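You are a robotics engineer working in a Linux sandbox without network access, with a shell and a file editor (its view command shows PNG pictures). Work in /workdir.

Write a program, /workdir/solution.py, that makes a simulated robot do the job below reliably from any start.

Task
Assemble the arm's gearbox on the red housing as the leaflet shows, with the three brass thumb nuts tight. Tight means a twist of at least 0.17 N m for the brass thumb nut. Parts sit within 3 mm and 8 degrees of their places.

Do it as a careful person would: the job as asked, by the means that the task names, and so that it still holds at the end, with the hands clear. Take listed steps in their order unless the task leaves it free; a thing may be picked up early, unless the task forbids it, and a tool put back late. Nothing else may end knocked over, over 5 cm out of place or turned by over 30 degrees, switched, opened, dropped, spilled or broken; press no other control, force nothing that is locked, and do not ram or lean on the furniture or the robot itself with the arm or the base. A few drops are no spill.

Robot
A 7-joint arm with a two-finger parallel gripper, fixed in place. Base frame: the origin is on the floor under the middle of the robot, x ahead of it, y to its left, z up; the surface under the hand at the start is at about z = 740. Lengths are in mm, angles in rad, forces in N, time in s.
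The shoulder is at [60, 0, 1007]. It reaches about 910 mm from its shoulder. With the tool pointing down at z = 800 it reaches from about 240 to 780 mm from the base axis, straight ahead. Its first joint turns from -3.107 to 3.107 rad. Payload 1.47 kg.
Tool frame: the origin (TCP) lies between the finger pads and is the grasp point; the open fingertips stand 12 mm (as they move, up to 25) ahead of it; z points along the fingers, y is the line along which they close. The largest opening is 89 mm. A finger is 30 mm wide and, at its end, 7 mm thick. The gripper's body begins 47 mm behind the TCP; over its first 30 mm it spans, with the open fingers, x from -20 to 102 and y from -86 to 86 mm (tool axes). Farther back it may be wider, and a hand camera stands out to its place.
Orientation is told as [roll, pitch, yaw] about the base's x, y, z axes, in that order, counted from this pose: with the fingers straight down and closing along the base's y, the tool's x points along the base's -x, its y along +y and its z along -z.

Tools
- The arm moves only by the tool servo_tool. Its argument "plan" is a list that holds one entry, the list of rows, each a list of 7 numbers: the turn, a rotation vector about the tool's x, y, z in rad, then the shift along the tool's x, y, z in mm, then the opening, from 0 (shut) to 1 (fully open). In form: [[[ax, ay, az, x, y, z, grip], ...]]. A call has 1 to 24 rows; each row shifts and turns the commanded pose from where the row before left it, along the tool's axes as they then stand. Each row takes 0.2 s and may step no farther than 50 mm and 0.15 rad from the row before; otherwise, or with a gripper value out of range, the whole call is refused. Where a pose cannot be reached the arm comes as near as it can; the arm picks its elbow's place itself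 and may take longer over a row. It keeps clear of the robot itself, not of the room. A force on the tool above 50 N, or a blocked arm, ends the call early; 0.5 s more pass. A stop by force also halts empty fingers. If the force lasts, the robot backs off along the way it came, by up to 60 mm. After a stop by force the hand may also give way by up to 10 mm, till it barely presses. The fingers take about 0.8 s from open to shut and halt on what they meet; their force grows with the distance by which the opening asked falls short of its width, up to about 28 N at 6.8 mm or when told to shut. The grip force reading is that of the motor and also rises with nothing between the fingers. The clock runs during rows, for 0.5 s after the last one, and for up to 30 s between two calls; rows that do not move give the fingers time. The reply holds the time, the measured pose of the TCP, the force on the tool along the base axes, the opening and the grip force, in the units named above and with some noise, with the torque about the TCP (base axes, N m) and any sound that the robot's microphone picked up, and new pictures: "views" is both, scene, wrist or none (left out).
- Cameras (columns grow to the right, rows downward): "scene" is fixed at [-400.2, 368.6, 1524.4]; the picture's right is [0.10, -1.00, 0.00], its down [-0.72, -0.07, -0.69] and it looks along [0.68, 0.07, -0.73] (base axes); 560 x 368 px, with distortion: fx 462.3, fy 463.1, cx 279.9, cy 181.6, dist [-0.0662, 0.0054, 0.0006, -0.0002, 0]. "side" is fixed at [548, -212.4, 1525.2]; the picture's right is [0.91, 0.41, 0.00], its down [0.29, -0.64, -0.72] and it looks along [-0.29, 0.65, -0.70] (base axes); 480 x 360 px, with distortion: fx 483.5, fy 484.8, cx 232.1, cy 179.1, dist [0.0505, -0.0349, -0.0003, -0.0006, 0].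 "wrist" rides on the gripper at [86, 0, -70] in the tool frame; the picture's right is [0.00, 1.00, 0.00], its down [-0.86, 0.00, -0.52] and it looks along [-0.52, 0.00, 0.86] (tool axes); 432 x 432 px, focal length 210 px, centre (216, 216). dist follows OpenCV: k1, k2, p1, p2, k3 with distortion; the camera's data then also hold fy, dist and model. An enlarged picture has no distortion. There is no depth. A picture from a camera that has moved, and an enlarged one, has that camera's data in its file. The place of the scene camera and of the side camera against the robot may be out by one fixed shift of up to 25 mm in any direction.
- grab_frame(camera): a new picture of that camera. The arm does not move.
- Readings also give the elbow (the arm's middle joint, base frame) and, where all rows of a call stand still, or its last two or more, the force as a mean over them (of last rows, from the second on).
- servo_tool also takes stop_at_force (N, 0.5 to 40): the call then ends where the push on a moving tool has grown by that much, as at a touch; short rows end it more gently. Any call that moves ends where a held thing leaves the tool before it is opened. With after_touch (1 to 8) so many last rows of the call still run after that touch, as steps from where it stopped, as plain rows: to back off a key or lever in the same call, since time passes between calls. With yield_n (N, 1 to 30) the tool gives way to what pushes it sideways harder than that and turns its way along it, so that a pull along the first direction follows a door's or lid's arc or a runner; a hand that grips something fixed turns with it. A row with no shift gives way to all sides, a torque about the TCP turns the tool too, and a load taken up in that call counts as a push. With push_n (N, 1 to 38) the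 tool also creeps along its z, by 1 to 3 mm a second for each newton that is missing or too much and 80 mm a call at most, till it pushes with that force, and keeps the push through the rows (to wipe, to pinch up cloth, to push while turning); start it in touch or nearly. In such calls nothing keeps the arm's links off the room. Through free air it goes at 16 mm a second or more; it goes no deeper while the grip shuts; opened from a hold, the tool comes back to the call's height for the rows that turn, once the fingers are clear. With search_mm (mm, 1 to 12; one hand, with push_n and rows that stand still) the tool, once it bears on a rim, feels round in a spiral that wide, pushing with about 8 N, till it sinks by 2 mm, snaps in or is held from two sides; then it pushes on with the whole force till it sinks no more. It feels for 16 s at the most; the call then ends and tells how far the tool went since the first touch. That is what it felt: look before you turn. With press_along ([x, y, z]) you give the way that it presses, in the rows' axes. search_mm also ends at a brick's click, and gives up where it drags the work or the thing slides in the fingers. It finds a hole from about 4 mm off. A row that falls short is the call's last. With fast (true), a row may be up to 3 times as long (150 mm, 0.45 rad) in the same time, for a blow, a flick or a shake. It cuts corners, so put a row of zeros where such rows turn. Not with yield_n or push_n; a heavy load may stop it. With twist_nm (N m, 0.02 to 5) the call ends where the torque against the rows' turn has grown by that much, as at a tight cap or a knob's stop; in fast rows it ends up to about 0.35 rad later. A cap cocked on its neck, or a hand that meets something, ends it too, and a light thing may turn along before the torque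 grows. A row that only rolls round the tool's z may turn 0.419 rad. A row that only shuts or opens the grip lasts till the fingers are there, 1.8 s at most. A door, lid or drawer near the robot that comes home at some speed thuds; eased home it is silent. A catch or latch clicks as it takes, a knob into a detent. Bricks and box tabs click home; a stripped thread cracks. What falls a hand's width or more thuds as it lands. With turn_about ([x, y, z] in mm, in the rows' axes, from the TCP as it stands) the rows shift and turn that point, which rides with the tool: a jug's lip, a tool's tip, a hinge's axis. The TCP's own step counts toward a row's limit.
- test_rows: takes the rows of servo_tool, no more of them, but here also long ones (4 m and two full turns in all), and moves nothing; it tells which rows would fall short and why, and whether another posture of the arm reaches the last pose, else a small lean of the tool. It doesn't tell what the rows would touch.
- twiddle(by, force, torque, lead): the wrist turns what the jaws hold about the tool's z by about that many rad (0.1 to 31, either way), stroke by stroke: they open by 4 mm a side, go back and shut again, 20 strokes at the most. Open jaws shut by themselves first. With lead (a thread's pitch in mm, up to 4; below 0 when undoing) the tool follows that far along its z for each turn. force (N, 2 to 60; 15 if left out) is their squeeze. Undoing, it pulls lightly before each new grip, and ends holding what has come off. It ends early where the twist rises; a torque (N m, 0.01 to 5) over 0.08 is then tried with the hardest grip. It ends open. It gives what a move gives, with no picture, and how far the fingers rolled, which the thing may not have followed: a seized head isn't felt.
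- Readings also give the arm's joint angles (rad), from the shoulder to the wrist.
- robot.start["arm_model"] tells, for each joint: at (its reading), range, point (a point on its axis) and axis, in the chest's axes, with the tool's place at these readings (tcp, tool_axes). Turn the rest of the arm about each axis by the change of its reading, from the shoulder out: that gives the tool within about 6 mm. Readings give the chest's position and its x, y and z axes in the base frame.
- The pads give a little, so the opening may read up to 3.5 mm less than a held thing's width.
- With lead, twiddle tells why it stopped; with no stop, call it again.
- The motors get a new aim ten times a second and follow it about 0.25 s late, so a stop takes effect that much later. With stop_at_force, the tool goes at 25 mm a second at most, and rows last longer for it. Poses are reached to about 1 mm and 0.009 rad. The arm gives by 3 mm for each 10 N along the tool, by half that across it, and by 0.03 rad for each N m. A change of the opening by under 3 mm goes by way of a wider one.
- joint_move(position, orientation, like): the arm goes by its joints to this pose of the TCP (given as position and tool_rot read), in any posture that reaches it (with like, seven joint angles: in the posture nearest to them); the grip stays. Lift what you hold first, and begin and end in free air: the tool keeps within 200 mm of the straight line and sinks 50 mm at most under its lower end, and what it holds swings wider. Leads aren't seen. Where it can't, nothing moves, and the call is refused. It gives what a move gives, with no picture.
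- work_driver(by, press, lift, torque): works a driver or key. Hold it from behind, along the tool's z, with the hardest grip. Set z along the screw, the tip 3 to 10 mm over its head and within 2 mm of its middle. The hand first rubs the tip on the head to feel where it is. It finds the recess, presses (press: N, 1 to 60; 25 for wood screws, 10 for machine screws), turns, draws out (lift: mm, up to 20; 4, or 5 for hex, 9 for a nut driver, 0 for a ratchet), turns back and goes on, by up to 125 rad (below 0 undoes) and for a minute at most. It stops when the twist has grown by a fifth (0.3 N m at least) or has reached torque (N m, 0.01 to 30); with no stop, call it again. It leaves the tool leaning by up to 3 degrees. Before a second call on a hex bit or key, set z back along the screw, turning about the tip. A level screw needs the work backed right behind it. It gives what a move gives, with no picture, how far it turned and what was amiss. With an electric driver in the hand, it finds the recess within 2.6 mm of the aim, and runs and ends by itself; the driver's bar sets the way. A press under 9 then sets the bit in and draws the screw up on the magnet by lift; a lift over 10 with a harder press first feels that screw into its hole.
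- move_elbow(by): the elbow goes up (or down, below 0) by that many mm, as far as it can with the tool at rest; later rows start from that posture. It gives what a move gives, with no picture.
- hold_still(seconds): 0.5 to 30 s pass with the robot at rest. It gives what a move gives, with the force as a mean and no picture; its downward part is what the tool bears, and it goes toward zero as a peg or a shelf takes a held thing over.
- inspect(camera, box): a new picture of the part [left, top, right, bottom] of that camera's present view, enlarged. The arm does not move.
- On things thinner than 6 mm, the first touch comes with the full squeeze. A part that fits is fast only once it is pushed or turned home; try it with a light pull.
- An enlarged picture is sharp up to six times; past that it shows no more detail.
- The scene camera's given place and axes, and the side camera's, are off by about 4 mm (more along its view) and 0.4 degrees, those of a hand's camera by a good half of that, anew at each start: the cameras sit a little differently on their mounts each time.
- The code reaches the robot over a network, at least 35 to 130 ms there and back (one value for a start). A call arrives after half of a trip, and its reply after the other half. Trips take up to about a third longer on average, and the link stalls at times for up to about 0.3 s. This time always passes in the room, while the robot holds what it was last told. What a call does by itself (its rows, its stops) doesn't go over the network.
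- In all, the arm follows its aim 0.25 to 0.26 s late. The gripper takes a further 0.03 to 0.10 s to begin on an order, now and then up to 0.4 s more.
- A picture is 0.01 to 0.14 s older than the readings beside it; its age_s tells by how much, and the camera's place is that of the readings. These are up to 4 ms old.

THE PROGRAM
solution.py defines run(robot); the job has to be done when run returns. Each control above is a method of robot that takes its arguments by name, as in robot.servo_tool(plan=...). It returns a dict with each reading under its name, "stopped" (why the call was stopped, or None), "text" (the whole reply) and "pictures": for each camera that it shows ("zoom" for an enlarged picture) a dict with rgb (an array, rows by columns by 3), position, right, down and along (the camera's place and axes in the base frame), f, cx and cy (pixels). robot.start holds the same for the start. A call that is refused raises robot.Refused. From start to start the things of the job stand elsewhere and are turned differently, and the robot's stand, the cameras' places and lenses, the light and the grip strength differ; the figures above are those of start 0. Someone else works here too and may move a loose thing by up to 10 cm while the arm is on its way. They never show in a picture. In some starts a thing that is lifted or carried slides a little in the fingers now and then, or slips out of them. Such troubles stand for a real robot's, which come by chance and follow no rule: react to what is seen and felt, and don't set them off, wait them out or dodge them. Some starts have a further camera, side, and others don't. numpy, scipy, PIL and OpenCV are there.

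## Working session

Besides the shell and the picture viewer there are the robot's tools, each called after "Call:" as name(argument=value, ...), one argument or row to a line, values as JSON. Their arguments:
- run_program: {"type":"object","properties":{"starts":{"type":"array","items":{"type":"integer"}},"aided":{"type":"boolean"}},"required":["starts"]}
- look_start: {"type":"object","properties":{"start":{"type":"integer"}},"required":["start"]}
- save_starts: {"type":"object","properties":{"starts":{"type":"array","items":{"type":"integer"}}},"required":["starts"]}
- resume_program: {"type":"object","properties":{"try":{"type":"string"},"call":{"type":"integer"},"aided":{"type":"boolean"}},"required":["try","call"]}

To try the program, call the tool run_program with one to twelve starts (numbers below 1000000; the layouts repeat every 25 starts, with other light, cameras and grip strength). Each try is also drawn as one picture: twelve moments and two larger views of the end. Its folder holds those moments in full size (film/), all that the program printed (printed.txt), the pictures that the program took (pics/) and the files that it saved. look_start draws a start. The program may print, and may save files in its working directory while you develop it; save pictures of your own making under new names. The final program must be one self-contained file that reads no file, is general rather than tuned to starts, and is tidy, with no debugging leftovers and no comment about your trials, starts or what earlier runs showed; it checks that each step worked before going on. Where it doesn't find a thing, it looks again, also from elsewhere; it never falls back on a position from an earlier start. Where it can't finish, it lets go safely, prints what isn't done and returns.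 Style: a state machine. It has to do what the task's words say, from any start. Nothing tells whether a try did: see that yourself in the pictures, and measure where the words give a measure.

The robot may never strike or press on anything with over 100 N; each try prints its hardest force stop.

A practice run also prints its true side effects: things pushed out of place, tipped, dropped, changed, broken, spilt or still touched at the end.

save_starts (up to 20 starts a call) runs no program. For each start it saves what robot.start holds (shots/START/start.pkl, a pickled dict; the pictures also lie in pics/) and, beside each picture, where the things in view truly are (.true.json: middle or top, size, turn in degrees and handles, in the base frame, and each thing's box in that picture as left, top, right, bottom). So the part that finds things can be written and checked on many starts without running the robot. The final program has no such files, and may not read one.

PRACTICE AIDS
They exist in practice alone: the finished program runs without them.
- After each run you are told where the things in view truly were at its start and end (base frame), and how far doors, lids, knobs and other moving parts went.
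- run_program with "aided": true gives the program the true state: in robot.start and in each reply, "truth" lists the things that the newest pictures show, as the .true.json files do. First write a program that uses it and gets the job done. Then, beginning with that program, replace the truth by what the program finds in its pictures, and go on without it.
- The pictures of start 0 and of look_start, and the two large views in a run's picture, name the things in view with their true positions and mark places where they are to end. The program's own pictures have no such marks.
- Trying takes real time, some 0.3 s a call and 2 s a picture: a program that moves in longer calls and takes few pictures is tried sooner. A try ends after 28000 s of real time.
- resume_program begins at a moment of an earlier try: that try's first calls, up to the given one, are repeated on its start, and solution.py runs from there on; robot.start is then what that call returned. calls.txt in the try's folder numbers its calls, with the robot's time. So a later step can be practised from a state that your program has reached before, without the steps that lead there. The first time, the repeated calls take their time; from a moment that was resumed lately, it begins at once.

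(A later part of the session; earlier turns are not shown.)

```bash
cd /workdir; grep -n "TORQUE\|twisted" solution.py; for r in 036 037 045; do echo "== $r"; cat runs/${r}_start*/printed.txt | sort | uniq -c | sort -rn; done
```

```text
1300:SNUG_TORQUE, FIRM_TORQUES = 0.2, (0.25, 0.3, 0.3, 0.23)
1330:        self.regripped = self.twisted = False
1792:        snug = any(twist(31, SNUG_TORQUE) for _ in range(5))
1793:        self.twisted = snug and sum(twist(3, torque) for torque in FIRM_TORQUES) > 0
1810:        if seat.kind is NUT and not self.twisted:
1964:                    loose_nut = kind is NUT and not (self.twisted and off[2] < 2)
== 036
      5 nut: it slipped out of the fingers
      3 roller: it slipped out of the fingers
      1 roller: it is not where it was
      1 nut: stopped in row 1: the held thing left the tool; the commanded pose is now the measured one
      1 nut: it has slid in the fingers
      1 disc: it slipped out of the fingers
      1 cam: the fingers did not close on it
      1 cam: it slipped out of the fingers
      1 cam: a turn is off, so it is fitted anew
== 037
      6 roller: it slipped out of the fingers
      2 nut: it slipped out of the fingers
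      2 bearing: it slipped out of the fingers
      1 roller: the fingers did not close on it
      1 roller: stopped in row 1: the held thing left the tool; the commanded pose is now the measured one
      1 roller: it is not where it was
      1 nut: it is not where it was
      1 cam: it does not seem to be in its seat
      1 cam: a turn is off, so it is fitted anew
      1 bearing: it is not where it was
      1 bearing: it does not go in
      1 Not done, as the roller was not found: roller, roller, roller, roller, roller, roller, roller, flange, cover, nut, nut, nut
== 045
      3 nut: it slipped out of the fingers
      3 cam: it is not where it was
      2 roller: it is not where it was
      2 cam: it slipped out of the fingers
      2 cam: a turn is off, so it is fitted anew
      1 roller: it slipped out of the fingers
      1 nut: it is not where it was
      1 flange: the fingers did not close on it
      1 disc: it is not where it was
      1 disc: a turn is off, so it is fitted anew
      1 cam: it does not go in
      1 bearing: it is not where it was
```

```bash
cd /workdir; sed -n '1290,1995p' solution.py | head -c 29000
```

```text
    number: int
    seat: float


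STEPS = (Step(CAM, 0, 0.0), Step(BEARING, 0, 0.0), Step(DISC, 0, 0.0), *(Step(ROLLER, k, 0.0) for k in range(7)),
         Step(FLANGE, 0, 2.0), Step(COVER, 0, POST_TOP), *(Step(NUT, k, POST_TOP + 5) for k in range(3)))
MAT_SPOTS = ((-100, -290), (100, -290), (100, -100), (100, 100), (100, 290), (-100, 290), (-100, 100), (-100, -100))
FRINGE_SPOTS = ((-100, -480), (100, -480), (290, -400), (290, -200), (290, 200), (290, 400), (100, 480), (-100, 480))
LOW_LOOKOUT, HIGH_LOOKOUT, CARRY_HEIGHT = 290.0, 420.0, 26.0   # over the table
THREAD_START, THREAD_PITCH = 34.0, 1.0   # a nut's height as it first bears on its stud, and its way in a turn
SNUG_TORQUE, FIRM_TORQUES = 0.2, (0.25, 0.3, 0.3, 0.23)
CAM_DRAW, CAM_LEEWAY = 6.0, 0.085   # how far the hand draws to square the cam, and the turn that may be left
FLANGE_LEEWAY, DISC_BACKLASH = 0.08, 0.07
COVER_NUDGES = 0.012 * np.array([0, 0, 1, -1, 1, -1, 2, -2, 0, 0])
STATES_PER_STEP, GUESSES_PER_STEP = 90, 4


class Job:
    """The state machine. Each state is a method that returns the next state."""

    def __init__(self, robot):
        self.arm = Arm(robot)
        self.home = self.arm.pose
        self.mount, self.gains = np.zeros(6), np.ones(3)   # of the hand camera
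        self.housing = self.leaflet = None
        self.outward = self.flat = 0.0   # the directions across the mat and of the shaft's flat
        self.todo = list(STEPS)
        self.loose = []      # the parts that are known to lie about
        self.fitted = []     # the parts in their seats
        self.part = None     # the part being worked on, where it was last
        self.held = None     # that part in the tool's axes, while it is in the fingers
        self.rest_lean = 0.0
        self.goal = None     # the pose that brings the held part to its seat
        self.lookouts, self.leads, self.examined, self.doubts = [], [], [], []   # of a search for a lost part
        self.begin_step()

    def begin_step(self):
        self.visits = self.guesses = 0
        self.failures = []   # the states that met a setback
        self.grasps = []     # the poses in which the hand went for a part
        self.regripped = self.twisted = False

    def run(self):
        state = self.find_housing
        try:
            while state:
                state = self.advance(state)
        except GiveUp as reason:
            self.let_go()
            print(f"Not done, as {reason}: " + ", ".join(step.kind.name for step in self.todo))

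    def advance(self, state):
        self.visits += state not in (self.search, self.examine)
        if self.visits > STATES_PER_STEP:
            raise GiveUp("a step failed again and again")
        try:
            return state()
        except (Setback, self.arm.robot.Refused, ValueError) as trouble:
            print(f"{self.part.kind.name if self.part else 'start'}: {trouble}")
            self.failures.append(state)
            return self.recover

    # ---- helpers

    @property
    def step(self):
        return self.todo[0]

    @property
    def others(self):
        return [part for part in self.loose if part is not self.part] + self.fitted

    @property
    def room(self):
        return Room(self.housing, self.leaflet, self.others)

    @property
    def floor(self):
        """The level at which the empty hand passes over everything."""
        return self.housing.top + 85

    def on_mat(self, out, aside):
        """The place on the table that lies so far beyond the housing and to its left."""
        return at_height(self.housing.middle, self.housing.table) + about_z(self.outward) @ [out, aside, 0]

    def stands(self, part):
        """Whether a part stands upright on the table."""
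        return part.tilt < 0.15 and part.place[2] < self.housing.table + 3

    def missing(self, kind):
        """Whether fewer parts of a kind are known to lie about than are still to be fitted."""
        return sum(part.kind is kind for part in self.loose) < sum(step.kind is kind for step in self.todo)

    def seat_of(self, step):
        """The part of this step as it is to sit."""
        housing, kind = self.housing, step.kind
        place, turn = housing.middle, 0.0
        if kind is CAM:
            place, turn = housing.middle + ECCENTRICITY * unit(self.flat), self.flat
        elif kind in (BEARING, DISC):
            place, turn = self.fitted[0].place[:2], housing.angle - wrap(self.flat - housing.angle) / 6 + TURN / 12
        elif kind is ROLLER:
            place = housing.pins[step.number]
        elif kind is FLANGE:
            turn = self.fitted[2].turn
        elif kind is COVER:
            turn = housing.angle + STUD_ANGLES[0]
        else:
            place = housing.studs[step.number]
        return Part(kind, at_height(place, housing.top + step.seat), turn)

    def cam_roll(self, cam):
        """The wrist's roll for gripping the cam that leaves as much the other way at the shaft."""
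        return wrap(cam.turn - azimuth(cam.place) - self.flat + azimuth(self.housing.middle)) / 2

    def in_world(self, held):
        place, axes = self.arm.place, self.arm.axes
        return Part(held.kind, place + axes @ held.place, held.turn + bearing_of(axes[:, 0]), 0.0, axes @ held.axis)

    def load(self):
        """Points all over the held part, in the tool's axes."""
        return (self.in_world(self.held).hull() - self.arm.place) @ self.arm.axes

    def height(self):
        """Of the held part's underside over the red plate."""
        return self.in_world(self.held).place[2] - self.housing.top

    def rise(self, level):
        """Takes the empty hand up to a level; from under the red plate, it first backs out along its fingers."""
        arm, housing = self.arm, self.housing
        if arm.place[2] < housing.top and length(arm.place[:2] - housing.middle) < PLATE_RADIUS + 30:
            arm.feel(arm.pose.shifted(-45 * arm.axes[:, 2]), 15)
        if arm.pose.place[2] < level - 2:
            arm.move(*way_up(arm.pose, level), step=25)

    def cross(self, goal):
        """Takes the empty hand to a high pose, by a way that passes over the gearbox and round the leaflet."""
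        arm = self.arm
        way = way_up(arm.pose, self.floor)
        hand = hand_points(round(arm.width), round(arm.width))
        arm.move(*way, *way_round([arm.pose, *way][-1], goal, self.leaflet, hand))

    def travel(self, goal):
        """Takes the empty hand to any pose. An arm that has swung aside is put right where it has room."""
        arm, ahead = self.arm, azimuth(goal.place)
        above, *way_down = way_up(goal, self.floor)[::-1] + [goal]
        self.cross(above)
        if arm.swing > SLIGHT_SWING:
            raised = [above, *way_up(above, self.floor + 30)][-1]
            in_the_open = Pose(at_height(SHOULDER + 400 * unit(ahead), self.floor + 200), ahead)
            self.cross(in_the_open if arm.swing > WIDE_SWING else raised)
            arm.tidy_elbow()
            self.cross(above)
        if way_down:
            arm.move(*way_down)

    def convey(self, goal):
        """Carries the held part to a pose, slowly and no higher than it has to go."""
        arm, load = self.arm, self.load()
        cruise = self.housing.table + CARRY_HEIGHT - min((load @ pose.axes[2]).min() for pose in (arm.pose, goal))
        load = np.concatenate([load, hand_points(arm.width, arm.width)])
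        arm.move(*self.room.route(arm.pose, goal, load, cruise), step=25)

    def snap(self, target=None, half=None):
        """A picture of the hand camera: all of it, or enlarged round a target."""
        arm = self.arm
        if target is None:
            picture = arm.call("grab_frame", camera="wrist")["pictures"]["wrist"]
        else:
            eye, axes = camera_pose(arm.place, arm.axes, self.mount)
            corners = (target + ring(half, 0.0, 16)[0] - eye) @ axes
            pixels = CAMERA_SIZE / 2 + CAMERA_FOCAL * corners[:, :2] / np.maximum(corners[:, 2:], 1.0)
            side = int(np.clip(np.ptp(pixels, axis=0).max(), 72, CAMERA_SIZE))
            left, top = np.clip((pixels.min(axis=0) + pixels.max(axis=0) - side) / 2, 0, CAMERA_SIZE - side)
            box = [int(left), int(top), int(left) + side, int(top) + side]
            picture = arm.call("inspect", camera="wrist", box=box)["pictures"]["zoom"]
        return View(picture, arm.place, arm.axes).mounted(self.mount).balanced(self.gains)

    def look_down(self, kind, place):
        """A close picture of a place from nearly straight above."""
        eye = at_height(place[:2], max(self.housing.table + 232, place[2] + 170))
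        heading = azimuth(place)
        away = place[:2] - self.housing.middle
        if PLATE_RADIUS < length(away) < 95 + kind.radius:
            eye[:2] += 25 * away / length(away)
        eye[:2] += max(0.0, kind.radius - 35) * unit(heading)
        poses = camera_at(eye, heading), overhead_pose(place, 240)
        self.travel(next(filter(self.is_free, poses), overhead_pose(place, HIGH_LOOKOUT)))
        return self.snap(place + kind.face[2] * UP, kind.radius + 14)

    def overhead_lookout(self, place):
        """A place on the table, and the pose from which to look for things round it."""
        spot = at_height(place[:2], self.housing.table)
        pose = overhead_pose(spot, LOW_LOOKOUT)
        return spot, pose if self.is_free(pose) else overhead_pose(spot, HIGH_LOOKOUT)

    def mat_lookouts(self):
        return [self.overhead_lookout(self.on_mat(*spot)) for spot in MAT_SPOTS]

    def fringe_lookouts(self):
        """Lookouts for the table round the mat, from above whatever else stands there."""
        spots = [self.on_mat(*spot) for spot in FRINGE_SPOTS]
        return [(spot, overhead_pose(spot, HIGH_LOOKOUT)) for spot in spots if length(spot[:2] - SHOULDER) < 1020]

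    def slanting_lookouts(self):
        """Lookouts all round the housing that also show the table under the red plate."""
        housing, lookouts = self.housing, []
        for heading in azimuth(housing.middle) + np.array([-2.6, -1.55, -0.5, 0.5, 1.55, 2.6]):
            poses = [camera_at(at_height(housing.middle + out * unit(heading), housing.table + 225), heading)
                     for out in (210, 180, 150, 120)]
            spot = at_height(housing.middle + 100 * unit(heading), housing.table)
            lookouts += [(spot, pose) for pose in poses if self.is_free(pose)][:1]
        return lookouts

    def is_free(self, pose):
        """Whether the open hand can come to a pose above the gearbox."""
        hand = pose.place + hand_points(0, FULL_OPENING) @ pose.axes.T
        return pose.reach_margin() > 0 and self.leaflet.gap(hand).min() > 15

    def look_wide(self, spot, pose):
        self.travel(pose)
        return self.snap(spot, 150)

    def parts_in(self, view, spot):
        """The parts that stand round a spot, leaving out those pictured on the leaflet."""
        return [part for part in loose_parts(view, spot, 170, self.housing)
                if not self.leaflet.hides(view.eye, part.top)]

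    def look_round(self, kind, place):
        """Close pictures of a place from up to four sides."""
        housing, poses = self.housing, []
        for turn, out in product(np.arange(-2.8, 2.9, 0.4), (-80, 0, 45, 90, 140, 190)):
            heading = azimuth(place) + turn
            eye = at_height(place[:2] + out * unit(heading), housing.top + 185)
            pose = camera_at(eye, heading, 0.45 * (out < 0))
            if self.is_free(pose):
                poses.append((eye, pose))
        for margin in (-3, 3, min(kind.radius, 14)) * bool(place[2] < housing.top):
            clear = [(eye, pose) for eye, pose in poses if not housing.hides(eye, place, margin)]
            poses = clear if len(clear) > 2 or margin < 0 else poses
        chosen = sorted(poses, key=lambda pair: length(pair[0] - place) + abs(pair[1].heading - azimuth(place)))[:1]
        for _ in range(3 * len(chosen)):
            chosen.append(max(poses, key=lambda pair: min(length(pair[0] - eye) for eye, _ in chosen)
                              - 2 * length(pair[0] - place) - 8 * abs(pair[1].heading - azimuth(place))))
        views = []
        for pose in sorted((pose for _, pose in chosen), key=lambda pose: pose.heading) or [overhead_pose(place, 240)]:
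            try:
                self.travel(pose)
                views.append(self.snap(place, 1.2 * kind.radius + 25))
            except Setback:
                self.arm.resync()
        return views or [self.snap()]

    def clear_of_fingers(self, view):
        """A test for the points that the fingers do not hide from the hand camera."""
        width = self.arm.width

        def shown(points):
            shares = np.linspace(0, 0.6, 25)[:, None, None]
            x, y, z = np.moveaxis((points + shares * (view.eye - points) - view.tool_place) @ view.tool_axes, -1, 0)
            return ~((np.abs(x) < 17) & (z < 26) & (np.abs(np.abs(y) - width / 2 - 8) < 9)).any(axis=0)
        return shown

    # ---- states: finding things

    def find_housing(self):
        arm = self.arm
        views = [View(picture) for picture in arm.robot.start["pictures"].values()]
        guesses = sorted((spot_plate(view, SHOULDER + [200, 0], 750) for view in views), key=lambda g: -g[1])
        places = [place for place, score in guesses if score > 0.2]
        places += [SHOULDER + 520 * unit(angle) for angle in (0.5, 0.0, 1.0, -0.5, 1.5, -1.0, -1.5)]
        for place in places:
            for _ in range(2):
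                arm.move(overhead_pose(at_height(place, TABLE_GUESS), 400))
                view = self.snap()
                seen, score = spot_plate(view, place, 400)
                if score < 0.4:
                    break
                if score > 0.7 and length(seen - place) < 80:
                    self.housing = Housing(seen, TABLE_GUESS + PLATE_HEIGHT)
                    gains = colour_gains(view, self.housing)
                    self.gains *= gains
                    self.outward = mat_direction(view.balanced(gains), self.housing)
                    return self.measure_housing
                place = seen
        raise GiveUp("the red housing was not found")

    def measure_housing(self):
        arm, middle = self.arm, at_height(self.housing.middle, self.housing.top)
        views = []
        for turn, lean, back, height in ((0.0, 0.3, 0, 190), (1.0, 0.0, 70, 170), (2.0, -0.15, 70, 170),
                                         (0.7, 0.0, 10, 250), (-0.8, 0.3, -20, 180), (-2.0, 0.0, 50, 165),
                                         (-1.0, 0.0, 0, 165)):
            heading = azimuth(middle) + turn
            pose = camera_at(middle + at_height(back * unit(heading), height), heading, lean)
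            if pose.reach_margin() > 0:
                arm.move(pose)
                views.append(self.snap(middle, 85))
        self.housing, self.mount = calibrate(views, self.housing)
        shaft = at_height(self.housing.middle, self.housing.top + SHAFT_TOP)
        self.flat = shaft_flat(self.snap(shaft, 10), self.housing)
        return self.measure_leaflet

    def measure_leaflet(self):
        """Finds the leaflet, which the hand has to keep clear of."""
        fits = []
        for aside in (0, -120, 120):
            self.arm.move(*way_across(self.arm.pose, overhead_pose(self.on_mat(130, aside), HIGH_LOOKOUT)))
            fits.append(find_leaflet(self.snap(), self.housing, self.outward))
            if fits[-1].quality > 0.4:
                break
        self.leaflet = max(fits, key=lambda fit: fit.quality)
        return self.survey

    def survey(self):
        """Lists the parts on the mat, and those on the table round it if any is missing."""
        seen = []
        for lookouts in (self.mat_lookouts(), self.fringe_lookouts()):
            seen += [part for spot, pose in lookouts for part in self.parts_in(self.look_wide(spot, pose), spot)]
            self.loose = sift(seen)
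            if not any(map(self.missing, KINDS)):
                break
        return self.choose

    def choose(self):
        """Takes up the next step with a fallen part if there is one, else with the nearest."""
        if not self.todo:
            return self.park
        seat = self.seat_of(self.step)
        parts = [part for part in self.loose if part.kind is seat.kind]
        if not parts:
            self.part = seat
            return self.begin_search
        self.part = min(parts, key=lambda part: (self.stands(part), length(part.place - seat.place)
                                                 - 200 * min(part.quality, 0.7)))
        return self.locate if self.stands(self.part) else self.begin_search

    def locate(self):
        guess = self.part
        self.arm.set_opening(guess.kind.waist + 16)
        part = find_part(self.look_down(guess.kind, guess.place), guess.kind, guess.place, 8)
        if part is None:
            raise Setback("it is not where it was")
        self.loose[self.loose.index(guess)] = self.part = part
        return self.grip

    # ---- states: fitting a part

    def reach_for(self, grasp):
        """Brings the open fingers down round the part, unless the last picture on the way shows that it has moved."""
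        arm, part = self.arm, self.part
        if abs(arm.width - grasp.opening) > 3:
            arm.set_opening(grasp.opening)
        tips = grasp.pose.place[2] - pad_drop(grasp.width, grasp.pose.lean)
        self.travel(grasp.raised(max(30, part.hull()[:, 2].max() + 20 - tips)))
        if self.stands(part):
            view = self.snap(part.top, part.kind.radius + 14)
            seen = measure_part(view, part, self.clear_of_fingers(view), 0.1)
            moved = seen.quality < 0.4 or length(seen.place - part.place) > 1.5
            if moved and not self.housing.hides(view.eye, part.top):
                return False
        if arm.feel(grasp.pose, 8) and length(arm.place - grasp.pose.place) > 2.5:
            arm.move(grasp.raised(30), step=15)
            raise Setback("the fingers met something on the way down")
        return True

    def grip(self):
        arm, part, kind, room = self.arm, self.part, self.part.kind, self.room
        roll = self.cam_roll(part) if kind is CAM else 0.0
        grasp = self.stands(part) and plan_grasp(part, room, roll) or plan_fetch(part, room, self.grasps)
        if grasp is None:
            return self.make_room
        self.grasps.append(grasp.pose)
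        if not self.reach_for(grasp):
            return self.locate
        arm.shut()
        narrowest = grasp.width if self.stands(part) else min(kind.waist, kind.height)
        if not narrowest - 4 < arm.width < grasp.width + (2.5 if kind.reversible or self.stands(part) else 7):
            arm.set_opening(grasp.opening)
            arm.move(grasp.raised(30), step=15)
            raise Setback("the fingers did not close on it")
        self.loose.remove(part)
        axes = arm.axes
        place = (part.place - arm.place) @ axes - [0, (part.centre - arm.place) @ axes[:, 1], 0]
        self.held = Part(kind, place, part.turn - bearing_of(axes[:, 0]), 0.0, np.array(part.axis) @ axes)
        self.rest_lean = grasp.rest_lean or 0.0
        away = at_height(part.centre[:2] - self.housing.middle, 0.0)
        overhang = PLATE_RADIUS + kind.radius + 9 - length(away)
        if overhang > 0 and part.place[2] < self.housing.top - 25:
            arm.move(arm.pose.shifted(4 * UP), grasp.raised(CARRY_HEIGHT).shifted(overhang * normalised(away)), step=15)
        else:
            arm.move(grasp.raised(CARRY_HEIGHT), step=15)
        return self.carry if grasp.rest_lean is None and kind is self.step.kind else self.set_down

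    def make_room(self):
        """Turns to the nearest neighbour of a part that the hand cannot get at."""
        gaps = {other: length(other.place - self.part.centre) - other.kind.radius - self.part.kind.radius
                for other in self.loose if other is not self.part and self.stands(other)}
        if min(gaps.values(), default=np.inf) > 70:
            raise GiveUp(f"the hand cannot get at the {self.part.kind.name}")
        self.part = min(gaps, key=gaps.get)
        return self.locate

    def set_down(self):
        """Sets the held part on a free place of the mat, turned toward upright."""
        arm, held = self.arm, self.held
        turned = abs(self.rest_lean - arm.pose.lean) > 0.1
        start = arm.pose._replace(lean=np.median([0.0, arm.pose.lean, self.rest_lean]))
        start = start if within_reach(start) else arm.pose
        goal = plan_rest(held, self.load(), start, self.rest_lean, self.room, self.outward)
        if goal is None:
            raise GiveUp("the mat has no free place")
        above = goal.shifted((15 + turned * min(held.kind.radius, 40)) * UP)
        self.convey(above._replace(lean=start.lean))
        if start.lean != above.lean:
            arm.move(above)
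        arm.feel(goal.shifted(-3 * UP), 4, step=2)
        self.part = self.in_world(held)
        arm.set_opening(arm.width + 14)
        arm.move(arm.pose.shifted(-25 * arm.axes[:, 2]), step=15)
        if turned or not self.stands(self.part):
            return self.begin_search
        self.part = Part(held.kind, at_height(self.part.place[:2], self.housing.table), self.part.turn, 1.0)
        self.loose.append(self.part)
        return self.choose

    def carry(self):
        arm, held, seat = self.arm, self.held, self.seat_of(self.step)
        ahead, now = azimuth(seat.place), arm.pose.heading
        turns = HEADINGS
        if held.kind.period:
            turns = wrap(seat.turn - held.turn - ahead + np.arange(0, TURN - 0.1, held.kind.period))
        poses = [Pose(seat.place - tool_axes(ahead + turn) @ held.place, ahead + turn) for turn in turns]
        room, hand = self.room, hand_points(held.kind.waist, held.kind.waist + 8)
        room.columns = room.columns[room.columns[:, 3] > seat.place[2] + held.kind.tips]
        self.goal = max(poses, key=lambda pose: min(room.clearance(pose, hand), 5)
                        - 0.3 * abs(pose.heading - ahead) - 0.2 * abs(pose.heading - now))
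        self.convey(self.goal.at(self.room.headroom(self.goal, self.load())))
        return self.check_hold

    def check_hold(self):
        """Makes up for a turn of the part in the fingers, and grips it anew if it has slid."""
        arm, kind, guess = self.arm, self.held.kind, self.in_world(self.held)
        view = self.snap(guess.top, kind.radius + 10)
        seen = measure_part(view, guess, self.clear_of_fingers(view), 0.3)
        turn = seen.turn - guess.turn
        if (seen.quality < 0.4 or length(seen.place - guess.place) > 1.8) and not self.regripped:
            self.regripped = True
            raise Setback("it has slid in the fingers")
        if kind.marks and seen.quality > 0.55 and abs(turn) > (0.07 if kind is CAM else 0.012):
            self.held.turn += turn
            heading = self.goal.heading - turn
            self.goal = Pose(self.seat_of(self.step).place - tool_axes(heading) @ self.held.place, heading)
            arm.move(self.goal.at(arm.pose.place[2]))
        return self.insert

    def insert(self):
        """Lowers the part into its seat, and feels for the seat if it lands on a rim."""
        arm, step = self.arm, self.step
        depth = 2 + (THREAD_START if step.kind is NUT else step.seat)
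        arm.feel(self.goal.shifted(-3 * UP), 10, step=3)
        if step.kind is COVER and not any(map(self.over_studs, COVER_NUDGES)):
            raise Setback("it does not go over the studs")
        for _ in range(2):
            if self.height() > depth:
                arm.press(15, search_mm=4)
        if self.height() > depth:
            raise Setback("it does not go in")
        self.part = self.seat_of(step)
        return {DISC: self.square_cam, NUT: self.tighten}.get(step.kind, self.release)

    def over_studs(self, nudge):
        """Whether the cover is over the studs. If it stands on them, it is first lifted and lowered
        anew with a small turn, since sliding about on them would turn it far."""
        arm, seat, cover = self.arm, self.seat_of(self.step), self.in_world(self.held)
        if self.height() > STUD_TOP - 4:
            self.goal = Pose(self.goal.place + 0.6 * at_height((seat.place - cover.place)[:2], 0.0),
                             self.goal.heading + wrap(seat.turn + nudge - cover.turn, COVER.period))
            arm.move(self.goal.at(arm.place[2] + 3), step=3)
            arm.feel(self.goal.shifted(-3 * UP), 10, step=3)
        return self.height() <= STUD_TOP - 4

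    def square_cam(self):
        """The cam has play. Drawn lightly against the shaft by way of the disc, while that slides
        up and down, its flat comes to lie square on the shaft's."""
        arm, seat = self.arm, self.arm.place[2]
        arm.ease_off()
        centred = self.goal.shifted(self.seat_of(STEPS[0]).place - self.part.place).at(seat + 1.5)
        drawn = centred.shifted(at_height(-CAM_DRAW * unit(self.flat), 0.0))
        arm.move(*[drawn, drawn.shifted(4 * UP)] * 4, drawn, centred, step=3)
        arm.feel(centred.at(seat - 1), 10, step=2)
        return self.release

    def tighten(self):
        """Runs the nut down till the twist rises, then gives it a few firm strokes."""
        arm = self.arm

        def twist(by, torque):
            reply = arm.call("twiddle", by=by, force=20, torque=torque, lead=THREAD_PITCH)
            return "torque asked for" in (reply["stopped"] or "")

        arm.holding = 0.0
        snug = any(twist(31, SNUG_TORQUE) for _ in range(5))
        self.twisted = snug and sum(twist(3, torque) for torque in FIRM_TORQUES) > 0
        arm.resync()
        arm.grip = arm.width / FULL_OPENING
        return self.release

    def release(self):
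        self.arm.set_opening(self.part.kind.waist + 8)
        self.arm.move(self.arm.pose._replace(lean=0.0).at(self.floor + 5), step=20)
        return self.check_height

    def check_height(self):
        """Seen at a slant, a part that sits too high seems to stand beside its seat."""
        seat = self.seat_of(self.step)
        view = self.snap(seat.top, seat.kind.radius + 14)
        seen = find_part(view, seat.kind, seat.place, 8, self.clear_of_fingers(view))
        if seen is None or length(seen.place - seat.place) > (2.4 if seat.kind in (DISC, COVER) else 1.7):
            raise Setback("it does not seem to be in its seat")
        if seat.kind is NUT and not self.twisted:
            raise Setback("it is not tight yet")
        return self.check_turn

    def check_turn(self):
        self.part = seat = self.seat_of(self.step)
        kind = seat.kind
        if not kind.marks:
            return self.end_step
        seen = measure_part(self.look_down(kind, seat.place), seat)
        if seen.quality > 0.5:
            self.part = seen
        if kind is not CAM and abs(wrap(self.part.turn - seat.turn, kind.period)) > (0.07 if kind is DISC else 0.11):
            return self.refit
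        return {CAM: self.check_cam, DISC: self.check_cam, COVER: self.check_flange}.get(kind, self.end_step)

    def check_cam(self):
        """Looks at how the flat of the cam's hole lies to the shaft's."""
        hole = at_height(self.housing.middle, self.housing.top + CAM.height)
        turn = edge_facing(self.snap(hole, 10), hole, self.flat, 6.5, 2.5) - self.flat
        return self.refit if abs(turn) > CAM_LEEWAY and len(self.grasps) < 6 else self.end_step

    def check_flange(self):
        """The flange and the disc under it have play, and the cover may have turned them."""
        seat = Part(FLANGE, self.fitted[-1].place, self.seat_of(STEPS[2]).turn)
        self.fitted[-1] = flange = measure_part(self.snap(seat.top, 50), seat, leeway=0.25)
        turned = flange.quality > 0.5 and abs(flange.turn - seat.turn) > FLANGE_LEEWAY
        return self.turn_flange if turned and len(self.grasps) < 8 else self.end_step

    def turn_flange(self):
        """Turns the flange back by the end of its hub, at first a little too far, for the disc lags."""
        arm, flange = self.arm, self.fitted[-1]
        back = self.seat_of(STEPS[2]).turn - flange.turn
        pose = Pose(at_height(flange.place[:2], self.part.top[2] + 2 + fingertip(FLANGE.waist)), azimuth(flange.place))
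        self.grasps.append(pose)
        arm.set_opening(FLANGE.waist + 10)
        self.travel(pose.shifted(25 * UP))
        arm.feel(pose, 8)
        arm.set_opening(FLANGE.waist - 8)
        for turn in (back + np.sign(back) * DISC_BACKLASH, back):
            arm.feel(arm.pose._replace(heading=pose.heading + turn), 15)
        return self.release

    def refit(self):
        print(f"{self.part.kind.name}: a turn is off, so it is fitted anew")
        self.loose.append(self.part)
        return self.grip

    def end_step(self):
        self.fitted.append(self.part)
        self.todo.pop(0)
        self.begin_step()
```

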